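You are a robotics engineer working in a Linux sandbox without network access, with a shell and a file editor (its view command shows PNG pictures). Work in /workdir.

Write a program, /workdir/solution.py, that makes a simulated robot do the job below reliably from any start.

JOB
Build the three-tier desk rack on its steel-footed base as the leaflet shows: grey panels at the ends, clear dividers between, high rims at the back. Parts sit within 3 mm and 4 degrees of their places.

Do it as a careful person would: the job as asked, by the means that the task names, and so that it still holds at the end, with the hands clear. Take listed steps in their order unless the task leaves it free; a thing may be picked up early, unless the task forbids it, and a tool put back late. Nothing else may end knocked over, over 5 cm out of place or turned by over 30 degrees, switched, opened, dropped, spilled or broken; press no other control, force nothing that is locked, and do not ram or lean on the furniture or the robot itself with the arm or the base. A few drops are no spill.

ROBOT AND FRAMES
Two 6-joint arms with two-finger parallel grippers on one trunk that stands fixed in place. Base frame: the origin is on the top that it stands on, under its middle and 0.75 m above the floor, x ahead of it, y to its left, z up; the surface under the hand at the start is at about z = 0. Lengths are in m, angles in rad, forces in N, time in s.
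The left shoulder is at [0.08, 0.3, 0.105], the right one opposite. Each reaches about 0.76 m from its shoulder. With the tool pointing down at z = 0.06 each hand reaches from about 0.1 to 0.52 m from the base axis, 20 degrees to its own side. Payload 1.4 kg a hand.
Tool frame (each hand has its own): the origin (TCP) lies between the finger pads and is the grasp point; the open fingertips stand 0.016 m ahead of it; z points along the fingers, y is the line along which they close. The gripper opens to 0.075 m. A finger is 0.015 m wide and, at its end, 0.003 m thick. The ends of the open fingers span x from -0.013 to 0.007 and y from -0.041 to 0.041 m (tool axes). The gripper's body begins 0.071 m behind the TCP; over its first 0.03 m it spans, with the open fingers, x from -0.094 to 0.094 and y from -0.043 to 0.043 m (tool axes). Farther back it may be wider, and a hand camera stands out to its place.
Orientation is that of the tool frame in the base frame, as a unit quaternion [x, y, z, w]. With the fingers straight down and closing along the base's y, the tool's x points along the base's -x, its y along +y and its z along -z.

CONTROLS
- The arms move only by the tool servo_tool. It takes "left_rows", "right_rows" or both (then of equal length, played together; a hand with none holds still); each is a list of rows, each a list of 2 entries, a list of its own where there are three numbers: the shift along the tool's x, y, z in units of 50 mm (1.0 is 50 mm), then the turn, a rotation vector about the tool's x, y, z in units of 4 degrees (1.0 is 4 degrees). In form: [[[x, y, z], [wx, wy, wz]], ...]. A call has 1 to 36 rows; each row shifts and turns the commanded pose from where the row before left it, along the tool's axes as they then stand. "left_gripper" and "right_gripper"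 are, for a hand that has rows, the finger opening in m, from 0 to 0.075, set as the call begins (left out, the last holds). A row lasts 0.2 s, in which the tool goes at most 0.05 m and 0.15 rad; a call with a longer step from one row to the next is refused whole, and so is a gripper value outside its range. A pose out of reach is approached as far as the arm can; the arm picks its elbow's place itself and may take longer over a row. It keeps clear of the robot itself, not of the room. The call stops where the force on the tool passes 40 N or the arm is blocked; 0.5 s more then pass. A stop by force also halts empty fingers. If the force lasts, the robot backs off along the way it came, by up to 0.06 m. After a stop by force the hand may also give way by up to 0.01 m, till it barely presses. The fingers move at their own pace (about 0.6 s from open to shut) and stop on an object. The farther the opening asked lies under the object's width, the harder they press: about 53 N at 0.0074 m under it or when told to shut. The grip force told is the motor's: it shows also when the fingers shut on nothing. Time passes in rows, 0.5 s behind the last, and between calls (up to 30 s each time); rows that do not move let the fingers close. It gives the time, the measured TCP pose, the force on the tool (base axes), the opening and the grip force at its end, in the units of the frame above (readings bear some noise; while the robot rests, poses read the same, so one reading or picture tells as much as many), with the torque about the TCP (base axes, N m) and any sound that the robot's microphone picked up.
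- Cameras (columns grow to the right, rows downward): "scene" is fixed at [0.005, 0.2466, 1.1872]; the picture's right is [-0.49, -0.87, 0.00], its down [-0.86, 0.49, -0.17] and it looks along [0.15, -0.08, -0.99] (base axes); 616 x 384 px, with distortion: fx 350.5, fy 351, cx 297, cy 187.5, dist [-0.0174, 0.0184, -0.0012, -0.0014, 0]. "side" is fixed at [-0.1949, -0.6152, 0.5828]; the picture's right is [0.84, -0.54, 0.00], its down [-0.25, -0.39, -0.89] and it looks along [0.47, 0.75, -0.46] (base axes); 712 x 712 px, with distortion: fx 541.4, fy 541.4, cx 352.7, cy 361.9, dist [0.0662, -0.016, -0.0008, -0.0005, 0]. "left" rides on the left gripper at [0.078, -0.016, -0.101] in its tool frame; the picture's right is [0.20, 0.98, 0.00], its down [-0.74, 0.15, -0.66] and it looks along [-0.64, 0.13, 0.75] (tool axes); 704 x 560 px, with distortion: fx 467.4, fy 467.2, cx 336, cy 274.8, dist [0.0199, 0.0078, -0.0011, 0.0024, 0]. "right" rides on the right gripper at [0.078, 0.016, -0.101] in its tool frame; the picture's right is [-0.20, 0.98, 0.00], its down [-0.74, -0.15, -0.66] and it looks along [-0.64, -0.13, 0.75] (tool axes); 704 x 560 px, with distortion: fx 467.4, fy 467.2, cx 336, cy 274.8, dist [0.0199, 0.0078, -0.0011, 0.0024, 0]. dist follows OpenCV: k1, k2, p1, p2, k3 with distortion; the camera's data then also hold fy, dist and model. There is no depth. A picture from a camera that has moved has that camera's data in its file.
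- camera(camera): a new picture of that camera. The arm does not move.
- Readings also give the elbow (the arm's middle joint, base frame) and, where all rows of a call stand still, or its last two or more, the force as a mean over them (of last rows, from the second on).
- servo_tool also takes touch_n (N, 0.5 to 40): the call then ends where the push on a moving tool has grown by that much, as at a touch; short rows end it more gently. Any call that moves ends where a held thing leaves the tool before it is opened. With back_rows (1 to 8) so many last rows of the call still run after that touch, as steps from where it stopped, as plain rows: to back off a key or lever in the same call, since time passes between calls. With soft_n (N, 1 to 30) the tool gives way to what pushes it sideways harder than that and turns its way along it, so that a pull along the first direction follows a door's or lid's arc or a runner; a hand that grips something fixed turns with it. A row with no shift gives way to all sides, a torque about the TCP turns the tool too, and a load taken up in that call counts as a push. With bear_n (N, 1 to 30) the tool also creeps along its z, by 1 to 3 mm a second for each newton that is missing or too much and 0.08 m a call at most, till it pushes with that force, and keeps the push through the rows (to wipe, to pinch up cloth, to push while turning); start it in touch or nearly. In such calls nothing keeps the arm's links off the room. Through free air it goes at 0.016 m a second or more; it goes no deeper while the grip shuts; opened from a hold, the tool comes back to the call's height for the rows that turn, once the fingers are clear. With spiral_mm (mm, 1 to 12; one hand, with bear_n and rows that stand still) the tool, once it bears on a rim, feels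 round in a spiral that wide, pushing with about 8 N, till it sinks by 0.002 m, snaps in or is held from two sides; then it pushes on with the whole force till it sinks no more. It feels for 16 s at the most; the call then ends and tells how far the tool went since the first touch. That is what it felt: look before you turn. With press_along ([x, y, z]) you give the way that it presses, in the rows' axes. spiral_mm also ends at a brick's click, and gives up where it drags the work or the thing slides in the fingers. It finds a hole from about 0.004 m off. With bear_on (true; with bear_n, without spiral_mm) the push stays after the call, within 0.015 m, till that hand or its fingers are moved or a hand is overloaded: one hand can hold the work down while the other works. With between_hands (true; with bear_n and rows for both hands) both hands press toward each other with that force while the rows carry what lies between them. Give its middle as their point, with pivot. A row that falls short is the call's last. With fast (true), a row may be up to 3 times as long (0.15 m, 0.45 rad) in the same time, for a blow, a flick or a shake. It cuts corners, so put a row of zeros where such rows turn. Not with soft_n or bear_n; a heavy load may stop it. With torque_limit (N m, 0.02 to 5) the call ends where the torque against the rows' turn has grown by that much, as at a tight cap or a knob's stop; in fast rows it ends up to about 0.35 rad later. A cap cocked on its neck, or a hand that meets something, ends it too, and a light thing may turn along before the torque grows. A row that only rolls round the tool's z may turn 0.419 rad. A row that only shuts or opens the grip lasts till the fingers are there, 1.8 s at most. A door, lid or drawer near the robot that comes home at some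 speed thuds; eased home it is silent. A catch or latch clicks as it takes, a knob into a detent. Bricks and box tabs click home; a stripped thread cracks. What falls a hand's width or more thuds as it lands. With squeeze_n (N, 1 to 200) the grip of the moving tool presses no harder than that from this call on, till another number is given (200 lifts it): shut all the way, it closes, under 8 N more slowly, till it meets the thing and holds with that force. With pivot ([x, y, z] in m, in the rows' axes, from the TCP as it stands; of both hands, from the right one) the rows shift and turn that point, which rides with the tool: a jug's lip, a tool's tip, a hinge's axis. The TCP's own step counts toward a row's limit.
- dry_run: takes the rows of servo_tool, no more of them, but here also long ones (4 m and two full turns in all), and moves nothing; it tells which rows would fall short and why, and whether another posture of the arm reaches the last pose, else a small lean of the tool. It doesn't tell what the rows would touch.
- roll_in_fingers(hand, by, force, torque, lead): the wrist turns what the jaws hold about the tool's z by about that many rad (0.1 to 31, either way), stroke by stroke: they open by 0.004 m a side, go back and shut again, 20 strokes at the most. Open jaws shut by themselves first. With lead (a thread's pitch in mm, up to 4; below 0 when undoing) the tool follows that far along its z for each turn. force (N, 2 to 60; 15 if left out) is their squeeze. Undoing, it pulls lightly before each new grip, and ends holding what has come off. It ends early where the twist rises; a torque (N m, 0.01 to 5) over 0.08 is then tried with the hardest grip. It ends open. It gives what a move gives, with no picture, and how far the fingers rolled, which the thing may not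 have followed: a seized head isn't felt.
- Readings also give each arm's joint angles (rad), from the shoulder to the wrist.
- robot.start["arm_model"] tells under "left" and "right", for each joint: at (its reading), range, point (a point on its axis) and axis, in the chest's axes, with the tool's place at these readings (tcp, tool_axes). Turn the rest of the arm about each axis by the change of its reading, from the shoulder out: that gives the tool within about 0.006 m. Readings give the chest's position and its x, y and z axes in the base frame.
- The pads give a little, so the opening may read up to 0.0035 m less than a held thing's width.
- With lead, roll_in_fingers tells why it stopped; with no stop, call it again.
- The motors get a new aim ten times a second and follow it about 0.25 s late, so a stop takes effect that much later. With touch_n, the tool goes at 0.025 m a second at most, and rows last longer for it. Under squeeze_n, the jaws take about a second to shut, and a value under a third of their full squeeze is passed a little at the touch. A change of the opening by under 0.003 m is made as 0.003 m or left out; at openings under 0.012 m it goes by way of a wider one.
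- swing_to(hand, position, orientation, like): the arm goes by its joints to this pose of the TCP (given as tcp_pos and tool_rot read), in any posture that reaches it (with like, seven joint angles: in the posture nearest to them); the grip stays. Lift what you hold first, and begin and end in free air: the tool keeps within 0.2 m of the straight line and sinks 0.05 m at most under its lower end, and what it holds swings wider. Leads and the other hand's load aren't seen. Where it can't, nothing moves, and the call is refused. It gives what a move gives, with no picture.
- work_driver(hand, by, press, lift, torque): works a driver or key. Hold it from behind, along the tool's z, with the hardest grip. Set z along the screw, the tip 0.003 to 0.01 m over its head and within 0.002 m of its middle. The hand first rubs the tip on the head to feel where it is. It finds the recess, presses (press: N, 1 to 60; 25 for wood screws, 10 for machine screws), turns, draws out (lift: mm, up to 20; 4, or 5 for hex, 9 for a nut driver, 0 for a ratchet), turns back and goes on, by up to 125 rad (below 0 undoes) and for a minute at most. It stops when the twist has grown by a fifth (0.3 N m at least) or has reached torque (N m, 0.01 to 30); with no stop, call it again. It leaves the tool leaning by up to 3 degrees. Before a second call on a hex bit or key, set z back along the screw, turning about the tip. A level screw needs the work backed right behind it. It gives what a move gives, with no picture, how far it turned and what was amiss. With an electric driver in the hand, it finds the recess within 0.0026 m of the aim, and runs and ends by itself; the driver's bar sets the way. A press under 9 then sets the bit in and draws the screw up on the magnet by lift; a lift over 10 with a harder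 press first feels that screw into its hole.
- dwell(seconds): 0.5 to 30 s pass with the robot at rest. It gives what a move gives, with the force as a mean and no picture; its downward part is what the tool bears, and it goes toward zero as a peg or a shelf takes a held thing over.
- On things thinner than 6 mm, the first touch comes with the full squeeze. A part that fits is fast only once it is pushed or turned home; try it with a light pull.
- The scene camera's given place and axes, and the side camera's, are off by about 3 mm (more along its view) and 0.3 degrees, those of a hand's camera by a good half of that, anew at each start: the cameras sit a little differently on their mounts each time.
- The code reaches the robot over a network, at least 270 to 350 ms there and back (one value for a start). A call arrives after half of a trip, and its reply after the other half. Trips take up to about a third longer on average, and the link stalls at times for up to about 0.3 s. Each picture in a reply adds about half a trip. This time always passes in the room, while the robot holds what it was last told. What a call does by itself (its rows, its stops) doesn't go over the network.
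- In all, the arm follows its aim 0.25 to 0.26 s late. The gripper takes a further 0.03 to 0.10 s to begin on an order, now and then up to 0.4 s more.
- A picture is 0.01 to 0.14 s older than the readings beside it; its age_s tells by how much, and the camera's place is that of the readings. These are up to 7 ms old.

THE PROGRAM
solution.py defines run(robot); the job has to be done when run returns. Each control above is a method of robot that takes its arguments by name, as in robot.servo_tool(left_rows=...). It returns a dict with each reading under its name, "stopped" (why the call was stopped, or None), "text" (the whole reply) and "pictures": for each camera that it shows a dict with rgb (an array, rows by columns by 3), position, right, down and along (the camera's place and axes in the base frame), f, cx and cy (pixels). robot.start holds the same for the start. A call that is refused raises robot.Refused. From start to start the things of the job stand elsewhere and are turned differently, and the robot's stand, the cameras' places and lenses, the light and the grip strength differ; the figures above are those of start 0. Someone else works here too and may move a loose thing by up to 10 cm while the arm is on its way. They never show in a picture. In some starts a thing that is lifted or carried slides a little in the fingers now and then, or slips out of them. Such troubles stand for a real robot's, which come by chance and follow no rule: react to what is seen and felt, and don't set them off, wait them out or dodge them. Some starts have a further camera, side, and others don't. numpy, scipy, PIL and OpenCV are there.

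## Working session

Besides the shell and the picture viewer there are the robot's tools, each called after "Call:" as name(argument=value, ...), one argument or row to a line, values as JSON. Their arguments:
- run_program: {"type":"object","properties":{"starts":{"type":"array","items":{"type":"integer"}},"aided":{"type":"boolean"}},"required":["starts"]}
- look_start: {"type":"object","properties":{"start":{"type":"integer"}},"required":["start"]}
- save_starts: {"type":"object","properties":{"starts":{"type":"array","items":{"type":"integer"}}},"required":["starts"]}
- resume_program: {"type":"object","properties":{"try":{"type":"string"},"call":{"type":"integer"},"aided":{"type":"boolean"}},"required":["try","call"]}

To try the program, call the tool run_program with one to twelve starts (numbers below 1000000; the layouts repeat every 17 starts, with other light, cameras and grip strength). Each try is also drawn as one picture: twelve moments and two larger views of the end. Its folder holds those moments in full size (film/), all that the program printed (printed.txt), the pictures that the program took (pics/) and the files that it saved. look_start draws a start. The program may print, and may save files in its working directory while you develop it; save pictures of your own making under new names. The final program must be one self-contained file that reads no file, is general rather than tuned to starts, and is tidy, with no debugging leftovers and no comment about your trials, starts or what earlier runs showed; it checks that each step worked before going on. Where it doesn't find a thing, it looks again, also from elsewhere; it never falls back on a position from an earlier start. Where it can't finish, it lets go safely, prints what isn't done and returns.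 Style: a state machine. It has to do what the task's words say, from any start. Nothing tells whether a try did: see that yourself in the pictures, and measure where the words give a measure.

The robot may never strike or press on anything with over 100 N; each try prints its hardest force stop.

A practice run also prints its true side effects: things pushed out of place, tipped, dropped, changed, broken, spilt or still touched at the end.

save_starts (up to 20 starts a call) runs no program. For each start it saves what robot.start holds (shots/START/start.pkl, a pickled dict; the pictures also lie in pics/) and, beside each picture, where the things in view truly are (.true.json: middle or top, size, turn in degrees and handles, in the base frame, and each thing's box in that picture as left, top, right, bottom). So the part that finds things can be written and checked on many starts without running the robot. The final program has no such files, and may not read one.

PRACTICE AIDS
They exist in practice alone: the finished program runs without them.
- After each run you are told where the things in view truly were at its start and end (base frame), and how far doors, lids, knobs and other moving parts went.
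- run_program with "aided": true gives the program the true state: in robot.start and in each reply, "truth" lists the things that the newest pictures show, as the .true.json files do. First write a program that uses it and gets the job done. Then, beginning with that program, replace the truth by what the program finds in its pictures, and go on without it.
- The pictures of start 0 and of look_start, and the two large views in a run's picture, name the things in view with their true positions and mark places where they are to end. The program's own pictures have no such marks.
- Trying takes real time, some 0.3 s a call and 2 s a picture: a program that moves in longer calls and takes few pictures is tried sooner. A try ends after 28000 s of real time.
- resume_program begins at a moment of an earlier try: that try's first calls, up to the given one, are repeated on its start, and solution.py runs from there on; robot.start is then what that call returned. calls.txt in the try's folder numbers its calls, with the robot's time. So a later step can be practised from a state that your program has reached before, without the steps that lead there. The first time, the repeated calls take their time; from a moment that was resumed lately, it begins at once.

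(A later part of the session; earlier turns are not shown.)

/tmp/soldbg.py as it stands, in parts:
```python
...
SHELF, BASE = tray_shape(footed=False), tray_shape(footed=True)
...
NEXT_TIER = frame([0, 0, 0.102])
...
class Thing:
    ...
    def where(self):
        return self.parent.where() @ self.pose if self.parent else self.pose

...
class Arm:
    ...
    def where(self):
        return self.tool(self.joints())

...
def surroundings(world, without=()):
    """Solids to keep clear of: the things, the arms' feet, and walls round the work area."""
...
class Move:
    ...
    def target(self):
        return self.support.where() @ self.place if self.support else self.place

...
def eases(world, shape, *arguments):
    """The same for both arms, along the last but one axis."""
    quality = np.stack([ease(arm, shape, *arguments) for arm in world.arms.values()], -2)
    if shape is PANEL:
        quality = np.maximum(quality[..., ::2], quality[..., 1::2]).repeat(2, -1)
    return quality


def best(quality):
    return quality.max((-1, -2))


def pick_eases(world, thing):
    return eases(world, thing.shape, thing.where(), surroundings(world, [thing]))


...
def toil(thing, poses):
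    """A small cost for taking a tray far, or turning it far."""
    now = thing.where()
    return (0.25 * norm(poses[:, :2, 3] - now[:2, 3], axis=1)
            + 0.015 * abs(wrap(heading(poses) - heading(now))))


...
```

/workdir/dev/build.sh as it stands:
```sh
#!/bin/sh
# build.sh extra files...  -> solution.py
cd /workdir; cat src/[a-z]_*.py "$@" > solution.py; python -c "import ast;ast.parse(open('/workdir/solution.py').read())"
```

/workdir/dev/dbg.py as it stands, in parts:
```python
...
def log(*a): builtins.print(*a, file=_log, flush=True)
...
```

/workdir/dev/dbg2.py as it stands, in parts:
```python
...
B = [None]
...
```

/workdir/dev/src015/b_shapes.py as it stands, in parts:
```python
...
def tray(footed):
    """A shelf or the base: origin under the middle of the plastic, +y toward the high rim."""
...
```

```bash
cd /workdir; cat src/g_plan.py; sed -n '/== identify/,/== approach/p' /tmp/fk15 | grep -v " fit " | cut -c1-200 | tail -22
```

```text
# ---------------------------------------------------------------- choosing grips and places

def pinches(point, turn, leans, back=0.0):
    """Grips on an upright plate, from either side, with the fingers leaning in its plane."""
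    return np.array([frame(point, (turn + flip) * Z)
                     @ frame(-back * np.sin(lean * DEG) * X, -lean * DEG * Y) @ DOWN
                     for lean in leans for flip in (0, np.pi)])


def lean_of(grips):
    return np.arccos(-grips[..., 2, 2])


PANEL_GRIPS = pinches((0, 0, 0.026), np.pi / 2, range(-20, 61, 10), 0.034)
RIM_GRIPS = pinches((0, 0.049, 0.0465), 0, (-20, -10, 0, 10, 20, 30, 36, 42))
END_GRIPS = np.concatenate([pinches((x, 0, 0.046), np.pi / 2, (0, 20, 40))
                            for x in (-0.1478, 0.1478)])
GRIPS = {PANEL: PANEL_GRIPS, SHELF: np.r_[RIM_GRIPS, END_GRIPS], BASE: RIM_GRIPS[:12]}
HANDICAPS = {shape: 0.03 * lean_of(grips) + np.minimum(2 * abs(grips[:, 0, 3]), 0.12)
             for shape, grips in GRIPS.items()}
RACK_OUTLINE = np.array([[(-0.15, -0.052, -0.3), (0.15, 0.052, 0.05)],
                         [(-0.128, -0.046, 0), (0.128, 0.046, 0.11)]])
HALF_TURN = about(Z, np.pi)
OPENING = 0.028
AMPLE, ENOUGH = 0.3, 0.14


class Move:
    """One arm takes a thing by a grip and sets it at a place on a support (None: the table)."""

    def __init__(self, thing, arm, grip, place, support, quality):
        self.thing, self.arm, self.grip = thing, arm, grip
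        self.place, self.support, self.quality = place, support, quality
        self.origin, self.troubled = (thing.pose, thing.parent), False

    def turn_back(self):
        (self.place, self.support), self.origin = self.origin, (self.place, self.support)

    def target(self):
        return self.support.where() @ self.place if self.support else self.place

    def misses(self):
        """How far the thing's corners are from their places, along its axes."""
        corners = self.thing.corners()
        return carry(inv(self.target()) @ self.thing.where(), corners) - corners

    def height(self):
        return self.misses()[:, 2].mean()

    def made(self):
        miss = twist(inv(self.target()) @ self.thing.where())
        return (norm(miss[:3]) < 0.003 and norm(miss[3:]) < 4 * DEG
                and self.misses()[:, 2].max() < 0.004)


def ease(arm, shape, poses, solids=None, trays=None):
    """For each pose of a part and each grip: the leeway of the joints at it and over it, and
    with solids also the room for the arm, as a number on the same scale. `trays` are the
    poses of racks that are yet to be built under the part."""
    tools = poses[..., None, :, :] @ GRIPS[shape]
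    joints, above = arm.solve(tools), arm.solve(lift(tools, HOVER[shape]))
    quality = np.minimum(np.minimum(arm.leeway(joints), arm.leeway(above)), AMPLE)
    if shape is SHELF:
        quality[..., len(RIM_GRIPS):] -= 9 * (poses[..., 2, 3:] > 0.015)
    near = quality > 0
    if solids is not None and near.any():
        gaps = np.minimum(clearance(arm, joints[near], solids, OPENING),
                          room_by_readings(arm, above[near], OPENING))
        if trays is not None:
            frames = np.broadcast_to(inv(trays)[..., None, :, :], tools.shape)[near]
            links = arm.balls(joints[near])[:, :BALLS_TO_HAND]
            links[..., :3] = carry(frames, links[..., :3])
            gaps = np.minimum(gaps, box_gaps(links, [(RACK_OUTLINE, np.eye(4))]) - 0.008)
        quality[near] = np.minimum(quality[near], 35 * (gaps - 0.001))
        from_trouble = np.minimum(*arm.from_shunned(np.array([joints, above])))
        quality -= 0.25 * np.exp(-(from_trouble / 0.3) ** 2)
    return np.maximum(quality, -1) - HANDICAPS[shape]


def eases(world, shape, *arguments):
    """The same for both arms, along the last but one axis."""
    quality = np.stack([ease(arm, shape, *arguments) for arm in world.arms.values()], -2)
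    if shape is PANEL:
        quality = np.maximum(quality[..., ::2], quality[..., 1::2]).repeat(2, -1)
    return quality


def best(quality):
    return quality.max((-1, -2))


def pick_eases(world, thing):
    return eases(world, thing.shape, thing.where(), surroundings(world, [thing]))


def move_for(world, thing, quality, place, support=None):
    """The move with the best of the arms and grips."""
    side, index = np.unravel_index(quality.argmax(), quality.shape)
    move = Move(thing, world.arms[SIDES[side]], GRIPS[thing.shape][index], place, support,
                quality.max())
    if thing.shape is PANEL:
        solids, flips = surroundings(world, [thing]), [np.eye(4), HALF_TURN]
        pair = slice(index // 2 * 2, index // 2 * 2 + 2)
        ends = np.array([thing.where(), move.target()])
        at_pick, at_place = ease(move.arm, PANEL, ends, solids)[:, pair]
        move.grip = PANEL_GRIPS[pair][at_pick.argmax()]
        move.place = place @ flips[at_pick.argmax() ^ at_place.argmax()]
    return move


def free_places(world, thing, count, gone=(), around=None):
    """Random poses for a tray on the table or the emptied holder, clear of everything else;
    and their gaps."""
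    rng, points = world.rng, np.r_[table_points(world), world.table_top]
    if around is None:
        spots = np.c_[rng.uniform(points.min(0), points.max(0), (10 * count, 2)),
                      rng.uniform(-np.pi, np.pi, 10 * count)]
    else:
        spots = np.c_[around[:, :2, 3], heading(around)][rng.integers(len(around), size=3 * count)]
        spots += rng.normal(0, [0.012, 0.012, 0.1], spots.shape)
    levels = world.level(spots * [1, 1, 0], 0.022, gone)
    poses = frame(np.c_[spots[:, :2], levels - thing.corners()[0, 2]], np.outer(spots[:, 2], Z))
    hull = ConvexHull(points).equations
    outside = carry(poses, thing.corners()[::2])[..., :2] @ hull[:, :2].T + hull[:, 2]
    inside = outside.max((1, 2)) < 0.01
    poses = poses[inside]
    spheres = place_balls(lift(poses, 1.1 * levels[inside]), LOAD_BALLS[BASE][:42])
    trunks = np.array([POLE_BALLS[0]] + [np.r_[root[:2, 3], 0.02, 0.05] for root in ROOTS.values()])
    gaps = np.minimum(box_gaps(spheres, surroundings(world, [thing, *gone])),
                      ball_gaps(spheres, trunks))
    return poses[gaps > 0.016][:count], gaps[gaps > 0.016][:count]


def apart(first, second):
    """For two stacks of poses: whether trays there would leave room between them."""
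    spine = balls((-0.11, 0, 0), (0.11, 0, 0), 0.082, 4)
    return ball_gaps(place_balls(first, spine)[:, None], place_balls(second, spine)) > 0


def toil(thing, poses):
    """A small cost for taking a tray far, or turning it far."""
    now = thing.where()
    return (0.25 * norm(poses[:, :2, 3] - now[:2, 3], axis=1)
            + 0.015 * abs(wrap(heading(poses) - heading(now))))


def matching(quality, greys, ends):
    """Given quality[..., panel, seat]: the best worst case, and who goes where in it."""
    worst, pairs = np.full(quality.shape[:-2], AMPLE), []
    for kind in (True, False):
        panels, seats = np.flatnonzero(np.equal(greys, kind)), np.flatnonzero(np.equal(ends, kind))
        orders = np.array(list(itertools.permutations(panels, len(seats))), int)
        if len(seats):
            chosen = quality[..., orders, seats]
            merit = chosen.min(-1) + 0.01 * chosen.mean(-1)
            worst = np.minimum(worst, merit.max(-1))
            pairs += list(zip(np.moveaxis(orders[merit.argmax(-1)], -1, 0), seats))
    return worst, pairs


def next_panel(world, panels, tray, free_seats, more_tiers):
    """The move for one of a tray's free seats that leaves good moves for all later ones."""
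    seats = np.array([SEATS[i] for i in free_seats] + list(NEXT_TIER @ SEATS) * more_tiers)
    ends = [i != 1 for i in free_seats] + [True, False, True] * more_tiers
    picks = np.array([pick_eases(world, panel) for panel in panels])
    at_seats = eases(world, PANEL, tray.where() @ seats, surroundings(world))
    quality = np.minimum(picks[:, None], at_seats)
    _, pairs = matching(best(quality), [panel.grey for panel in panels], ends)
    i, j = min((pair for pair in pairs if pair[1] < len(free_seats)),
               key=lambda pair: quality[pair].max())
    return move_for(world, panels[i], quality[i, j], seats[j], tray)


def next_shelf(world, shelves, tray):
    """The move that sets a shelf on the rack, or first somewhere better for taking it."""
    tiers = np.array([NEXT_TIER, NEXT_TIER @ NEXT_TIER])[:len(shelves)]
    at_tiers = eases(world, SHELF, tray.where() @ tiers, surroundings(world))
    picks = np.array([pick_eases(world, shelf) for shelf in shelves])
    direct = best(np.minimum(picks[:, None], at_tiers))
    good = min(ENOUGH, best(at_tiers[0]) - 0.03)
    merit = (direct[:, 0] > good) + direct[:, 0] + (direct[::-1, -1] > good) * (len(shelves) - 1)
    i = merit.argmax()
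    straight = move_for(world, shelves[i], np.minimum(picks[i], at_tiers[0]), NEXT_TIER, tray)
    if straight.quality > good:
        return straight
    poses, gaps = free_places(world, shelves[i], 4000)
    for solids in (None, surroundings(world, [shelves[i]])):
        there = eases(world, SHELF, poses, solids)
        first, second = np.minimum(picks[i], there), np.minimum(there, at_tiers[0])
        merit = (np.minimum(best(first), best(second)) - 0.4 * toil(shelves[i], poses)
                 - 3 * np.maximum(0.04 - gaps, 0))
        leaders = np.argsort(-merit)[:150]
        poses, gaps, first = poses[leaders], gaps[leaders], first[leaders]
    if not (merit > straight.quality - 0.03).any():
        return straight
    return move_for(world, shelves[i], first[0], poses[0])


def next_move(world, base):
    """The next move in the leaflet's order, or None once the rack is built."""
    built = base.family()
    panels, shelves = ([part for part in world.parts if part.shape is shape and part not in built]
                       for shape in (PANEL, SHELF))
    tray = [part for part in built if part.shape is not PANEL][-1]
    taken = np.array([part.pose[0, 3] for part in built if part.parent is tray])
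    free_seats = [i for i, seat in enumerate(SEATS) if (abs(taken - seat[0, 3]) > 0.03).all()]
    if shelves and free_seats:
        return next_panel(world, panels, tray, free_seats, len(shelves) - 1)
    return next_shelf(world, shelves, tray) if shelves else None


class Sites:
    """Rates poses for the base by how well the arms would reach all parts of the rack."""

    def __init__(self, world, base):
        panels, shelves = ([part for part in world.parts if part.shape is shape]
                           for shape in (PANEL, SHELF))
        self.world, self.base, self.greys = world, base, [panel.grey for panel in panels]
        self.panel_picks = np.array([pick_eases(world, panel) for panel in panels])
        self.base_pick, self.solids = pick_eases(world, base), surroundings(world, [base])
        self.supply = {}
        for (i, shelf), tier in itertools.product(enumerate(shelves), (0, 1)):
            gone = [base] + (shelves + panels) * tier
            poses, _ = free_places(world, shelf, 900, gone)
            pick = pick_eases(world, shelf)
            there = eases(world, SHELF, poses, surroundings(world, gone + [shelf]))
            there = np.minimum(best(np.minimum(pick, there))[:, None, None], there)
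            useful = np.unique(np.argsort(-there, 0)[:6])
            self.supply[i, tier] = pick, poses[useful], np.float32(there[useful])

    def estimate(self, poses, solids):
        """A quick rating of many sites."""
        tiers = np.array([np.eye(4), NEXT_TIER])
        seats = (tiers[:, None] @ SEATS).reshape(6, 4, 4)
        trays = poses[:, None] @ tiers
        at_seats = eases(self.world, PANEL, poses[:, None] @ seats, solids, trays.repeat(3, 1))
        at_tiers = eases(self.world, SHELF, trays @ NEXT_TIER, solids, trays)
        panels, _ = matching(best(np.minimum(self.panel_picks[:, None], at_seats[:, None])),
                             self.greys, [True, False, True] * 2)
        merit = {}
        for (i, tier), (pick, places, there) in self.supply.items():
            staged = np.where(apart(poses, places)[..., None, None], there, -9).max(1, initial=-9)
            merit[i, tier] = np.maximum(best(np.minimum(pick, at_tiers[:, tier])),
                                        best(np.minimum(staged, at_tiers[:, tier])) - 0.04)
        shelves = np.array([[merit[0, 0], merit[1, 1]], [merit[1, 0], merit[0, 1]]])
        steps = np.concatenate([shelves, np.array([[panels]] * 2)], 1)
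        return (steps.min(1) + 0.8 * steps.mean(1)).max(0) - self.remoteness(poses)

    def rehearse(self, pose):
        """A thorough rating of one site: plans all moves through."""
        world, qualities = self.world, []
        present = [(part, part.pose, part.parent) for part in world.parts]
        try:
            self.base.pose = pose
            while len(qualities) < 12 and (move := next_move(world, self.base)):
                move.thing.pose, move.thing.parent = move.place, move.support
                qualities.append(move.quality)
        finally:
            for part, place, parent in present:
                part.pose, part.parent = place, parent
        return (min(qualities) + 0.8 * np.mean(sorted(qualities)[:4]) - 0.02 * len(qualities)
                - (len(qualities) == 12) - self.remoteness(pose))

    @staticmethod
    def remoteness(poses):
        """A cost for a site that one of the hands' cameras cannot get near."""
        far = np.max([norm(poses[..., :2, 3] - root[:2, 3], axis=-1) for root in ROOTS.values()], 0)
        return 0.4 * np.maximum(far - 0.55, 0)

    def reach(self, poses, solids):
        return np.minimum(self.base_pick, eases(self.world, BASE, poses, solids))

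    def burden(self, poses, gaps, solids):
        """The cost of taking the base to some sites."""
        return (toil(self.base, poses) + 2 * np.maximum(0.035 - gaps, 0)
                + 2 * np.maximum(0.15 - best(self.reach(poses, solids)), 0))

    def move(self):
        """The move to a better site, or None if the base stands well enough."""
        poses, gaps = free_places(self.world, self.base, 5000)
        if not len(poses):
            return None
        for solids, cell, keep, count in ((None, 1, 200, 0), (self.solids, 1, 20, 300),
                                          (self.solids, 1.5, 8, 200), (self.solids, 1.5, 8, 0)):
            batches = [slice(i, i + 50) for i in range(0, len(poses), 50)]
            merits = np.concatenate([self.estimate(poses[i], solids)
                                     - self.burden(poses[i], gaps[i], solids) for i in batches])
            order = np.argsort(-merits)
            cells = (np.c_[poses[order, :2, 3] / 0.03, heading(poses[order]) / 0.25] / cell).round()
            leaders = order[np.sort(np.unique(cells, axis=0, return_index=True)[1])[:keep]]
            poses, gaps = poses[leaders], gaps[leaders]
            if count:
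                more, more_gaps = free_places(self.world, self.base, count, around=poses)
                poses, gaps = np.r_[poses, more], np.r_[gaps, more_gaps]
        merits = [self.rehearse(pose) for pose in poses] - self.burden(poses, gaps, self.solids)
        if merits.max() < self.rehearse(self.base.where()) + 0.03:
            return None
        site = poses[merits.argmax()]
        return move_for(self.world, self.base, self.reach(site, self.solids), site)
   viewpoint right ['shelf'] cost 1.60 [ 1.32  0.5   1.13  1.13 -0.29  1.8 ] 0.6s
   #23 t54 l n13 at [0.2492 0.2694 0.128 ] miss [  0.0   0.0   0.0 |  0.00 -0.01  0.00] dq [0 0 0 0 0 0] F [0.7, -0.5, 0.1] w 0.0750
<string>:1659: RuntimeWarning: invalid value encountered in divide
   viewpoint left ['shelf'] cost 0.95 [ 0.64 -0.13  2.01  1.13  0.49 -0.1 ] 0.5s
   viewpoint right ['shelf'] cost 7.80 [ 1.35  0.31  1.55  0.46 -0.33  0.16] 0.5s
   #25 t58 l n7 at [0.1888 0.4982 0.1257] miss [ -0.0  -0.1  -0.0 | -0.02  0.00 -0.00] dq [0 0 0 0 0 0] F [0.7, -0.5, 0.1] w 0.0750
   viewpoint left ['shelf'] cost 1.58 [ 1.03  0.4   1.51  1.02 -0.61 -1.73] 0.5s
   viewpoint right ['shelf'] cost 7.10 [ 0.86  0.86  0.83  0.33  0.64 -1.38] 0.4s
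   #27 t63 l n8 at [0.3308 0.6408 0.095 ] miss [  0.0   0.0   0.0 |  0.01 -0.00  0.00] dq [0 0 0 0 0 0] F [0.7, -0.5, 0.1] w 0.0750
   viewpoint left ['panel', 'panel'] cost 2.48 [-0.69  0.19  1.57  0.99 -0.71  0.35] 0.8s
   viewpoint right ['panel', 'panel'] cost 2.82 [ 0.52 -0.57  2.17  1.16  0.15  1.03] 0.8s
   route left <lambda> (0.12, 0.4, 0.025) corners 3 gaps [43. 43.] goal [-0.69  0.19  1.57  0.99 -0.71  0.35] 0.7s
   #29 t70 l n22 at [ 0.2582 -0.0189  0.1862] miss [  0.0  -0.0  -0.0 | -0.01 -0.01  0.00] dq [0 0 0 0 0 0] F [0.7, -0.5, 0.1] w 0.0750
   shades [('base', 1.0, 40), ('shelf', 0.0, 40), ('shelf', 0.0, 40), ('grey ', 0.0, 1), ('clear', 1.0, 1), ('grey ', 0.0, 1), ('grey ', 0.0, 1), ('clear', 1.0, 1), ('grey ', 0.0, 1)]
   found base [0.288 0.197 0.008] -104.0
   found shelf [0.176 0.587 0.   ] 110.0
   found shelf [ 0.483  0.583 -0.   ] 129.0
   found holder [ 0.293 -0.125 -0.   ] -90.0
   found leaflet [ 0.52   0.033 -0.   ] -90.0
== choose  #30 t70 real 7
#### move base by left lean 0 grip [0.    0.049 0.046] q 0.30 to [0.198 0.106 0.008] 68 on None
== approach  #30 t70 real 61
```

Call:
run_program(
  starts=[355,352,320,315,302,200],
  aided=true,
)

```text
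start 355: the program ran to its end; ended at 161 s after 33 calls; force stops 0; side effects: none; picture: runs/037_start355/film.png
truly, at the start (base frame, m): rack base middle [0.288, 0.197, 0.029], turned -104.0 degrees; grey end panel middle [0.293, -0.015, 0.055], turned -90.0 degrees; clear rack divider middle [0.293, -0.059, 0.055], turned -90.0 degrees; grey end panel middle [0.293, -0.103, 0.055], turned -90.0 degrees; black rack shelf middle [0.176, 0.587, 0.025], turned 110.0 degrees; grey end panel middle [0.293, -0.147, 0.055], turned -90.0 degrees; clear rack divider middle [0.293, -0.191, 0.055], turned -90.0 degrees; grey end panel middle [0.293, -0.235, 0.055], turned -90.0 degrees; black rack shelf middle [0.483, 0.583, 0.025], turned 129.0 degrees; leaflet middle [0.52, 0.033, 0.133], turned -90.0 degrees
truly, at the end (base frame, m): rack base middle [0.288, 0.197, 0.029], turned -104.0 degrees; grey end panel middle [0.293, -0.015, 0.055], turned -90.0 degrees; clear rack divider middle [0.293, -0.059, 0.055], turned -90.0 degrees; grey end panel middle [0.293, -0.103, 0.055], turned -90.0 degrees; black rack shelf middle [0.176, 0.587, 0.025], turned 110.0 degrees; grey end panel middle [0.293, -0.147, 0.055], turned -90.0 degrees; clear rack divider middle [0.293, -0.191, 0.055], turned -90.0 degrees; grey end panel middle [0.293, -0.235, 0.055], turned -90.0 degrees; black rack shelf middle [0.483, 0.583, 0.025], turned 129.0 degrees; leaflet middle [0.52, 0.033, 0.133], turned -90.0 degrees

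start 352: the program ran to its end; ended at 154 s after 33 calls; force stops 0; side effects: none; picture: runs/037_start352/film.png
truly, at the start (base frame, m): rack base middle [0.24, 0.037, 0.029], turned 57.0 degrees; grey end panel middle [0.293, -0.165, 0.055], turned -90.0 degrees; clear rack divider middle [0.293, -0.209, 0.055], turned -90.0 degrees; grey end panel middle [0.293, -0.253, 0.055], turned -90.0 degrees; black rack shelf middle [0.211, 0.426, 0.025], turned -95.0 degrees; grey end panel middle [0.293, -0.297, 0.055], turned -90.0 degrees; clear rack divider middle [0.293, -0.341, 0.055], turned -90.0 degrees; grey end panel middle [0.293, -0.385, 0.055], turned -90.0 degrees; black rack shelf middle [0.525, 0.437, 0.025], turned 126.0 degrees; leaflet middle [0.618, -0.143, 0.133], turned -87.0 degrees
truly, at the end (base frame, m): rack base middle [0.24, 0.037, 0.029], turned 57.0 degrees; grey end panel middle [0.293, -0.165, 0.055], turned -90.0 degrees; clear rack divider middle [0.293, -0.209, 0.055], turned -90.0 degrees; grey end panel middle [0.293, -0.253, 0.055], turned -90.0 degrees; black rack shelf middle [0.211, 0.426, 0.025], turned -95.0 degrees; grey end panel middle [0.293, -0.297, 0.055], turned -90.0 degrees; clear rack divider middle [0.293, -0.341, 0.055], turned -90.0 degrees; grey end panel middle [0.293, -0.385, 0.055], turned -90.0 degrees; black rack shelf middle [0.525, 0.437, 0.025], turned 126.0 degrees; leaflet middle [0.618, -0.143, 0.133], turned -87.0 degrees

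start 320: the program ran to its end; ended at 145 s after 32 calls; force stops 0; side effects: none; picture: runs/037_start320/film.png
truly, at the start (base frame, m): rack base middle [0.331, -0.135, 0.029], turned -92.0 degrees; grey end panel middle [0.293, -0.365, 0.055], turned -90.0 degrees; clear rack divider middle [0.293, -0.409, 0.055], turned -90.0 degrees; grey end panel middle [0.293, -0.453, 0.055], turned -90.0 degrees; black rack shelf middle [0.188, 0.098, 0.025], turned -88.0 degrees; grey end panel middle [0.293, -0.497, 0.055], turned -90.0 degrees; clear rack divider middle [0.293, -0.541, 0.055], turned -90.0 degrees; grey end panel middle [0.293, -0.585, 0.055], turned -90.0 degrees; black rack shelf middle [0.399, 0.223, 0.025], turned -83.0 degrees; leaflet middle [0.562, -0.493, 0.133], turned -97.0 degrees
truly, at the end (base frame, m): rack base middle [0.331, -0.135, 0.029], turned -92.0 degrees; grey end panel middle [0.293, -0.365, 0.055], turned -90.0 degrees; clear rack divider middle [0.293, -0.409, 0.055], turned -90.0 degrees; grey end panel middle [0.293, -0.453, 0.055], turned -90.0 degrees; black rack shelf middle [0.188, 0.098, 0.025], turned -88.0 degrees; grey end panel middle [0.293, -0.497, 0.055], turned -90.0 degrees; clear rack divider middle [0.293, -0.541, 0.055], turned -90.0 degrees; grey end panel middle [0.293, -0.585, 0.055], turned -90.0 degrees; black rack shelf middle [0.399, 0.223, 0.025], turned -83.0 degrees; leaflet middle [0.562, -0.493, 0.133], turned -97.0 degrees

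start 315: the program ran to its end; ended at 162 s after 33 calls; force stops 0; side effects: none; picture: runs/037_start315/film.png
truly, at the start (base frame, m): rack base middle [0.269, -0.122, 0.029], turned -91.0 degrees; grey end panel middle [0.293, -0.365, 0.055], turned -90.0 degrees; clear rack divider middle [0.293, -0.409, 0.055], turned -90.0 degrees; grey end panel middle [0.293, -0.453, 0.055], turned -90.0 degrees; black rack shelf middle [0.23, 0.251, 0.025], turned 94.0 degrees; grey end panel middle [0.293, -0.497, 0.055], turned -90.0 degrees; clear rack divider middle [0.293, -0.541, 0.055], turned -90.0 degrees; grey end panel middle [0.293, -0.585, 0.055], turned -90.0 degrees; black rack shelf middle [0.524, 0.223, 0.025], turned 49.0 degrees; leaflet middle [0.516, -0.359, 0.133], turned -70.0 degrees
truly, at the end (base frame, m): rack base middle [0.269, -0.122, 0.029], turned -91.0 degrees; grey end panel middle [0.293, -0.365, 0.055], turned -90.0 degrees; clear rack divider middle [0.293, -0.409, 0.055], turned -90.0 degrees; grey end panel middle [0.293, -0.453, 0.055], turned -90.0 degrees; black rack shelf middle [0.23, 0.251, 0.025], turned 94.0 degrees; grey end panel middle [0.293, -0.497, 0.055], turned -90.0 degrees; clear rack divider middle [0.293, -0.541, 0.055], turned -90.0 degrees; grey end panel middle [0.293, -0.585, 0.055], turned -90.0 degrees; black rack shelf middle [0.524, 0.223, 0.025], turned 49.0 degrees; leaflet middle [0.516, -0.359, 0.133], turned -70.0 degrees

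start 302: the program ran to its end; ended at 151 s after 32 calls; force stops 0; side effects: none; picture: runs/037_start302/film.png
truly, at the start (base frame, m): rack base middle [0.202, 0.16, 0.029], turned 83.0 degrees; grey end panel middle [0.243, -0.115, 0.055], turned -90.0 degrees; clear rack divider middle [0.243, -0.159, 0.055], turned -90.0 degrees; grey end panel middle [0.243, -0.203, 0.055], turned -90.0 degrees; black rack shelf middle [0.102, 0.491, 0.025], turned 157.0 degrees; grey end panel middle [0.243, -0.247, 0.055], turned -90.0 degrees; clear rack divider middle [0.243, -0.291, 0.055], turned -90.0 degrees; grey end panel middle [0.243, -0.335, 0.055], turned -90.0 degrees; black rack shelf middle [0.383, 0.248, 0.025], turned -83.0 degrees; leaflet middle [0.522, -0.196, 0.133], turned -92.0 degrees
truly, at the end (base frame, m): rack base middle [0.202, 0.16, 0.029], turned 83.0 degrees; grey end panel middle [0.243, -0.115, 0.055], turned -90.0 degrees; clear rack divider middle [0.243, -0.159, 0.055], turned -90.0 degrees; grey end panel middle [0.243, -0.203, 0.055], turned -90.0 degrees; black rack shelf middle [0.102, 0.491, 0.025], turned 157.0 degrees; grey end panel middle [0.243, -0.247, 0.055], turned -90.0 degrees; clear rack divider middle [0.243, -0.291, 0.055], turned -90.0 degrees; grey end panel middle [0.243, -0.335, 0.055], turned -90.0 degrees; black rack shelf middle [0.383, 0.248, 0.025], turned -83.0 degrees; leaflet middle [0.522, -0.196, 0.133], turned -92.0 degrees

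start 200: the program ran to its end; ended at 168 s after 34 calls; force stops 0; side effects: none; picture: runs/037_start200/film.png
truly, at the start (base frame, m): rack base middle [0.202, 0.16, 0.029], turned 83.0 degrees; grey end panel middle [0.243, -0.115, 0.055], turned -90.0 degrees; clear rack divider middle [0.243, -0.159, 0.055], turned -90.0 degrees; grey end panel middle [0.243, -0.203, 0.055], turned -90.0 degrees; black rack shelf middle [0.102, 0.491, 0.025], turned 157.0 degrees; grey end panel middle [0.243, -0.247, 0.055], turned -90.0 degrees; clear rack divider middle [0.243, -0.291, 0.055], turned -90.0 degrees; grey end panel middle [0.243, -0.335, 0.055], turned -90.0 degrees; black rack shelf middle [0.383, 0.248, 0.025], turned -83.0 degrees; leaflet middle [0.522, -0.196, 0.133], turned -92.0 degrees
truly, at the end (base frame, m): rack base middle [0.202, 0.16, 0.029], turned 83.0 degrees; grey end panel middle [0.243, -0.115, 0.055], turned -90.0 degrees; clear rack divider middle [0.243, -0.159, 0.055], turned -90.0 degrees; grey end panel middle [0.243, -0.203, 0.055], turned -90.0 degrees; black rack shelf middle [0.102, 0.491, 0.025], turned 157.0 degrees; grey end panel middle [0.243, -0.247, 0.055], turned -90.0 degrees; clear rack divider middle [0.243, -0.291, 0.055], turned -90.0 degrees; grey end panel middle [0.243, -0.335, 0.055], turned -90.0 degrees; black rack shelf middle [0.383, 0.248, 0.025], turned -83.0 degrees; leaflet middle [0.522, -0.196, 0.133], turned -92.0 degrees
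```

```bash
cd /workdir; dev/build.sh; for d in runs/037_*; do echo $d; cat $d/printed.txt; grep -h "shades\|TROUBLE\|ERROR" $d/log.txt | cut -c1-260;  sed -n '/== identify/,$p' $d/log.txt | grep "fit.*holder" | tail -7 | cut -c1-60; done; grep -n "def table_points" -A14 src/*.py; sed -n 1655,1662p /tmp/soldbg.py
```

```text
runs/037_start200
   shades [('base', 1.0, 62), ('shelf', -0.27, 94), ('shelf', -1.0, 75), ('grey ', 4.22, 1), ('clear', 4.81, 1), ('grey ', 4.18, 1), ('grey ', 4.01, 1), ('clear', 4.84, 1), ('grey ', 4.21, 1)]
   #34 fit left  holder     x7 score 0.72 sup  726/1003 d [ 
   #34 fit left  holder     x7 score 0.59 sup  578/ 972 d [ 
   #34 fit left  holder     x7 score 0.62 sup  572/ 918 d [ 
   #34 fit left  holder     x7 score 0.72 sup  726/1004 d [ 
   #34 fit left  holder     x7 score 0.72 sup  726/1003 d [ 
   #34 fit left  holder     x7 score 0.72 sup  726/1003 d [ 
   #34 fit left  holder     x7 score 0.72 sup  726/1003 d [ 
runs/037_start302
   shades [('shelf', -1.0, 74), ('base', 1.0, 61), ('shelf', -0.9, 71), ('grey ', 4.27, 1), ('clear', 4.83, 1), ('grey ', 3.97, 1), ('grey ', 4.21, 1), ('clear', 4.87, 1), ('grey ', 4.45, 1)]
   #32 fit left  holder     x7 score 0.72 sup  657/ 904 d [ 
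   #32 fit left  holder     x7 score 0.68 sup  657/ 921 d [ 
   #32 fit left  holder     x7 score 0.61 sup  506/ 819 d [ 
   #32 fit left  holder     x7 score 0.72 sup  658/ 904 d [ 
   #32 fit left  holder     x7 score 0.72 sup  657/ 904 d [ 
   #32 fit left  holder     x7 score 0.72 sup  658/ 904 d [ 
   #32 fit left  holder     x7 score 0.72 sup  658/ 904 d [ 
runs/037_start315
   shades [('shelf', -1.0, 74), ('shelf', -0.95, 98), ('base', 1.0, 71), ('grey ', 4.05, 1), ('clear', 4.6, 1), ('grey ', 4.03, 1), ('grey ', 3.83, 1), ('clear', 4.66, 1), ('grey ', 4.12, 1)]
   #33 fit right holder     x7 score 0.76 sup  702/ 916 d [ 
   #33 fit right holder     x7 score 0.67 sup  620/ 912 d [ 
   #33 fit right holder     x7 score 0.52 sup  481/ 905 d [ 
   #33 fit right holder     x7 score 0.75 sup  699/ 916 d [ 
   #33 fit right holder     x7 score 0.75 sup  700/ 916 d [ 
   #33 fit right holder     x7 score 0.76 sup  701/ 916 d [ 
runs/037_start320
   shades [('shelf', -0.87, 75), ('shelf', -0.94, 93), ('base', 1.0, 76), ('grey ', 4.28, 1), ('clear', 4.99, 1), ('grey ', 4.32, 1), ('grey ', 4.18, 1), ('clear', 4.97, 1), ('grey ', 4.45, 1)]
   #32 fit right holder     x7 score 0.74 sup  788/1066 d [ 
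   #32 fit right holder     x7 score 0.66 sup  760/1040 d [ 
   #32 fit right holder     x7 score 0.68 sup  779/1005 d [-
   #32 fit right holder     x7 score 0.74 sup  789/1067 d [ 
   #32 fit right holder     x7 score 0.74 sup  789/1066 d [ 
   #32 fit right holder     x7 score 0.74 sup  789/1066 d [ 
   #32 fit right holder     x7 score 0.74 sup  789/1066 d [ 
runs/037_start352
   shades [('shelf', -0.9, 102), ('shelf', -1.0, 51), ('base', 1.0, 62), ('grey ', 3.98, 1), ('clear', 4.75, 1), ('grey ', 3.99, 1), ('grey ', 3.83, 1), ('clear', 4.78, 1), ('grey ', 4.07, 1)]
   #33 fit left  holder     x7 score 0.74 sup  444/ 600 d [ 
   #33 fit left  holder     x7 score 0.51 sup  335/ 654 d [ 
   #33 fit left  holder     x7 score 0.50 sup  275/ 541 d [ 
   #33 fit left  holder     x7 score 0.74 sup  444/ 600 d [ 
   #33 fit left  holder     x7 score 0.74 sup  444/ 600 d [ 
   #33 fit left  holder     x7 score 0.74 sup  444/ 600 d [ 
   #33 fit left  holder     x7 score 0.74 sup  444/ 600 d [ 
runs/037_start355
   shades [('shelf', -1.0, 75), ('shelf', -1.0, 62), ('base', 1.0, 75), ('grey ', 4.44, 1), ('clear', 4.76, 1), ('grey ', 4.21, 1), ('grey ', 3.88, 1), ('clear', 4.73, 1), ('grey ', 4.17, 1)]
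   #33 fit right holder     x7 score 0.71 sup  642/ 893 d [ 
   #33 fit right holder     x7 score 0.61 sup  536/ 859 d [ 
   #33 fit right holder     x7 score 0.69 sup  552/ 810 d [ 
   #33 fit right holder     x7 score 0.71 sup  642/ 893 d [ 
   #33 fit right holder     x7 score 0.71 sup  642/ 893 d [ 
   #33 fit right holder     x7 score 0.71 sup  642/ 893 d [ 
   #33 fit right holder     x7 score 0.71 sup  642/ 893 d [ 
src/f_route.py:50:def table_points(world):
src/f_route.py-51-    """Points that surely lie over the table: the arms' feet and the corners of the things."""
src/f_route.py-52-    corners = [carry(thing.where(), thing.corners()) for thing in world.things]
src/f_route.py-53-    return np.vstack(corners + [FOOT_PLATES.reshape(-1, 3) * [1, 0.85, 1]])[:, :2]
src/f_route.py-54-
src/f_route.py-55-
src/f_route.py-56-def surroundings(world, without=()):
src/f_route.py-57-    """Solids to keep clear of: the things, the arms' feet, and walls round the work area."""
src/f_route.py-58-    across = table_points(world)[:, 1]
src/f_route.py-59-    left, right = max(0.66, across.max() + 0.15), min(-0.66, across.min() - 0.15)
src/f_route.py-60-    walls = np.array([[(0.7, -2, -1), (2, 2, 2)], [(-2, left, -1), (2, 2, 2)],
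src/f_route.py-61-                      [(-2, -2, -1), (2, right, 2)]])
src/f_route.py-62-    padding = np.array([[-0.008], [0.008]])
src/f_route.py-63-    return [(np.r_[walls, FOOT_PLATES], np.eye(4))] + [
src/f_route.py-64-        (thing.shape.boxes + (thing.shape is LEAFLET) * padding, thing.where())
    both = np.dstack([blurred[..., 0] - blurred[..., 2], blurred.mean(2)])
    values, shown = sample(picture, both, patch((0, 0.55), (-0.4, 0.6)))
    values = values[shown] if shown.sum() > 50 else both.reshape(-1, 2)
    warmth, light = np.median(values[values[:, 0] >= np.percentile(values[:, 0], 75)], 0)
    unlike, black = 0.55 - both[..., 0] / warmth, light - both[..., 1] - 0.5
    return np.clip(np.dstack([unlike, black]) / 0.2, -1, 1)
```

```bash
cd /workdir; cat > /tmp/dbg3.py <<'E'
_ns=next_shelf
def next_shelf(world, shelves, tray):
    m=_ns(world,shelves,tray)
    if B[0].sited:
        at=eases(world,SHELF,tray.where()@NEXT_TIER,surroundings(world))
        picks=[pick_eases(world,s) for s in shelves]
        there=eases(world,SHELF,m.target(),surroundings(world,[m.thing]))
        log('NS at',best(at).round(3),'direct',[best(np.minimum(p,at)).round(3) for p in picks],'second',best(np.minimum(there,at)).round(3),'tt',len(world.table_top))
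        log('   at',np.argwhere(at>0).tolist(),at[at>0].round(2), [s.where()[:2,3].round(2) for s in shelves])
    return m
E
cat src/[a-z]_*.py dev/dbg.py dev/dbg2.py /tmp/dbg3.py > /tmp/sol3.py; cd dev;  export OMP_NUM_THREADS=1 OPENBLAS_NUM_THREADS=1; SOL=/tmp/sol3.py timeout 300 python fake.py 15 > /tmp/fk15 2>&1; grep -A1 "^NS" /tmp/fk15 | cut -c1-250 | head -24; grep "^####" /tmp/fk15 | head -8; grep -n "def evidence" -A5 ../src/c_vision.py
```

```text
NS at 0.284 direct [np.float64(0.014), np.float64(0.087)] second 0.139 tt 4
   at [[0, 0], [0, 7], [0, 9], [0, 11], [0, 13], [0, 15], [1, 8], [1, 10], [1, 12], [1, 14]] [0.01 0.03 0.09 0.13 0.14 0.14 0.1  0.28 0.28 0.28] [array([0.18, 0.59]), array([0.48, 0.58])]
--
NS at 0.284 direct [np.float64(0.014), np.float64(0.139)] second 0.139 tt 4
   at [[0, 0], [0, 7], [0, 9], [0, 11], [0, 13], [0, 15], [1, 8], [1, 10], [1, 12], [1, 14]] [0.01 0.03 0.09 0.13 0.14 0.14 0.1  0.28 0.28 0.28] [array([0.18, 0.59]), array([0.47, 0.58])]
--
NS at 0.284 direct [np.float64(0.014), np.float64(0.139)] second 0.139 tt 4
   at [[0, 0], [0, 7], [0, 9], [0, 11], [0, 13], [0, 15], [1, 8], [1, 10], [1, 12], [1, 14]] [0.01 0.03 0.09 0.13 0.14 0.14 0.1  0.28 0.28 0.28] [array([0.18, 0.59]), array([0.45, 0.58])]
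--
NS at 0.284 direct [np.float64(0.014), np.float64(0.139)] second 0.139 tt 4
   at [[0, 0], [0, 7], [0, 9], [0, 11], [0, 13], [0, 15], [1, 8], [1, 10], [1, 12], [1, 14]] [0.01 0.03 0.09 0.13 0.14 0.14 0.1  0.28 0.28 0.28] [array([0.18, 0.59]), array([0.45, 0.58])]
--
NS at 0.284 direct [np.float64(0.014), np.float64(0.139)] second 0.139 tt 4
   at [[0, 0], [0, 7], [0, 9], [0, 11], [0, 13], [0, 15], [1, 8], [1, 10], [1, 12], [1, 14]] [0.01 0.03 0.09 0.13 0.14 0.14 0.1  0.28 0.28 0.28] [array([0.18, 0.59]), array([0.45, 0.57])]
--
NS at 0.284 direct [np.float64(0.014), np.float64(0.139)] second 0.139 tt 4
   at [[0, 0], [0, 7], [0, 9], [0, 11], [0, 13], [0, 15], [1, 8], [1, 10], [1, 12], [1, 14]] [0.01 0.03 0.09 0.13 0.14 0.14 0.1  0.28 0.28 0.28] [array([0.18, 0.59]), array([0.46, 0.57])]
--
NS at 0.284 direct [np.float64(0.014), np.float64(0.139)] second 0.139 tt 4
   at [[0, 0], [0, 7], [0, 9], [0, 11], [0, 13], [0, 15], [1, 8], [1, 10], [1, 12], [1, 14]] [0.01 0.03 0.09 0.13 0.14 0.14 0.1  0.28 0.28 0.28] [array([0.18, 0.59]), array([0.45, 0.56])]
--
NS at 0.284 direct [np.float64(0.014), np.float64(0.139)] second 0.139 tt 4
   at [[0, 0], [0, 7], [0, 9], [0, 11], [0, 13], [0, 15], [1, 8], [1, 10], [1, 12], [1, 14]] [0.01 0.03 0.09 0.13 0.14 0.14 0.1  0.28 0.28 0.28] [array([0.18, 0.59]), array([0.46, 0.57])]
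--
#### move base by left lean 0 grip [0.    0.049 0.046] q 0.30 to [0.198 0.106 0.008] 68 on None
#### move grey panel by right lean 0 grip [0.    0.    0.026] q 0.15 to [ 0.154 -0.007  0.069] -112 on base
#### move clear divider by left lean 30 grip [-0.    -0.017  0.026] q 0.27 to [0.188 0.075 0.069] -112 on base
#### move grey panel by left lean 20 grip [-0.    -0.012  0.026] q 0.29 to [0.249 0.223 0.069] -112 on base
#### move shelf by left lean 40 grip [-0.148  0.     0.046] q 0.16 to [0.469 0.583 0.   ] 143 on None
#### move shelf by left lean 30 grip [0.    0.049 0.046] q 0.28 to [0.452 0.585 0.   ] 150 on None
#### move shelf by left lean 20 grip [0.    0.049 0.046] q 0.29 to [0.453 0.582 0.   ] 156 on None
#### move shelf by left lean 20 grip [0.    0.049 0.046] q 0.29 to [0.453 0.574 0.   ] 171 on None
199:    def evidence(self):
200-        return self.found() * self.support * (self.score - 0.4)
201-
202-    def missing(self):
203-        """Whether the shapes should have been plain to see, and are not."""
204-        return self.expected > 3 * self.least_support and self.score < 0.35
```

```bash
cd /workdir; python - <<'E'
m='src/g_plan.py'
s=open(m).read()
old='''        merit = (np.minimum(best(first), best(second)) - 0.4 * toil(shelves[i], poses)
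                 - 3 * np.maximum(0.04 - gaps, 0))
        leaders = np.argsort(-merit)[:150]
        poses, gaps, first = poses[leaders], gaps[leaders], first[leaders]
    if not (merit > straight.quality - 0.03).any():
'''
new='''        gain = np.minimum(best(first), best(second)) - straight.quality
        merit = (np.where(gain > 0.02, gain, -1) - 0.4 * toil(shelves[i], poses)
                 - 3 * np.maximum(0.04 - gaps, 0))
        leaders = np.argsort(-merit)[:150]
        poses, gaps, first = poses[leaders], gaps[leaders], first[leaders]
    if not (merit > -0.03).any():
'''
assert old in s; open(m,'w').write(s.replace(old,new))
E
cat src/[a-z]_*.py dev/dbg.py dev/dbg2.py > /tmp/soldbg.py; SOL=/tmp/soldbg.py timeout 570 dev/fk.sh 15 0 1 3 4 5 6 7 8 9 10 11
```

```text
15: 11 moves; == finish  #323 t621 real 112;  1 The rack is built.;
0: 10 moves; == finish  #295 t557 real 80;  1 The rack is built.;
1: 9 moves; == finish  #275 t537 real 95;  1 The rack is built.;
3: 9 moves; == finish  #276 t506 real 61;  1 The rack is built.;
4: 9 moves; == finish  #274 t525 real 62;  1 The rack is built.;
5: 10 moves; == finish  #293 t566 real 67;  1 The rack is built.;
6: 10 moves; == finish  #290 t558 real 84;  1 The rack is built.;
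7: 11 moves; == finish  #313 t589 real 71;  1 The rack is built.;
8: 10 moves; == finish  #290 t546 real 90;  1 The rack is built.;
9: 10 moves; == finish  #296 t589 real 98;  1 The rack is built.;
10: 11 moves; == finish  #316 t618 real 108;  1 !! TROUBLE no clear way for the right arm; 1 The rack is built.;
11: 9 moves; == finish  #278 t515 real 54;  1 The rack is built.;
```

```bash
cd /workdir; dev/build.sh; cp -r src dev/src038; md5sum solution.py; python -m pyflakes solution.py 2>&1 | head; awk 'length>100' solution.py | wc -l
```

```text
c7184e9b2735e45661620df276a86706  solution.py
python3.13: No module named pyflakes
0
```

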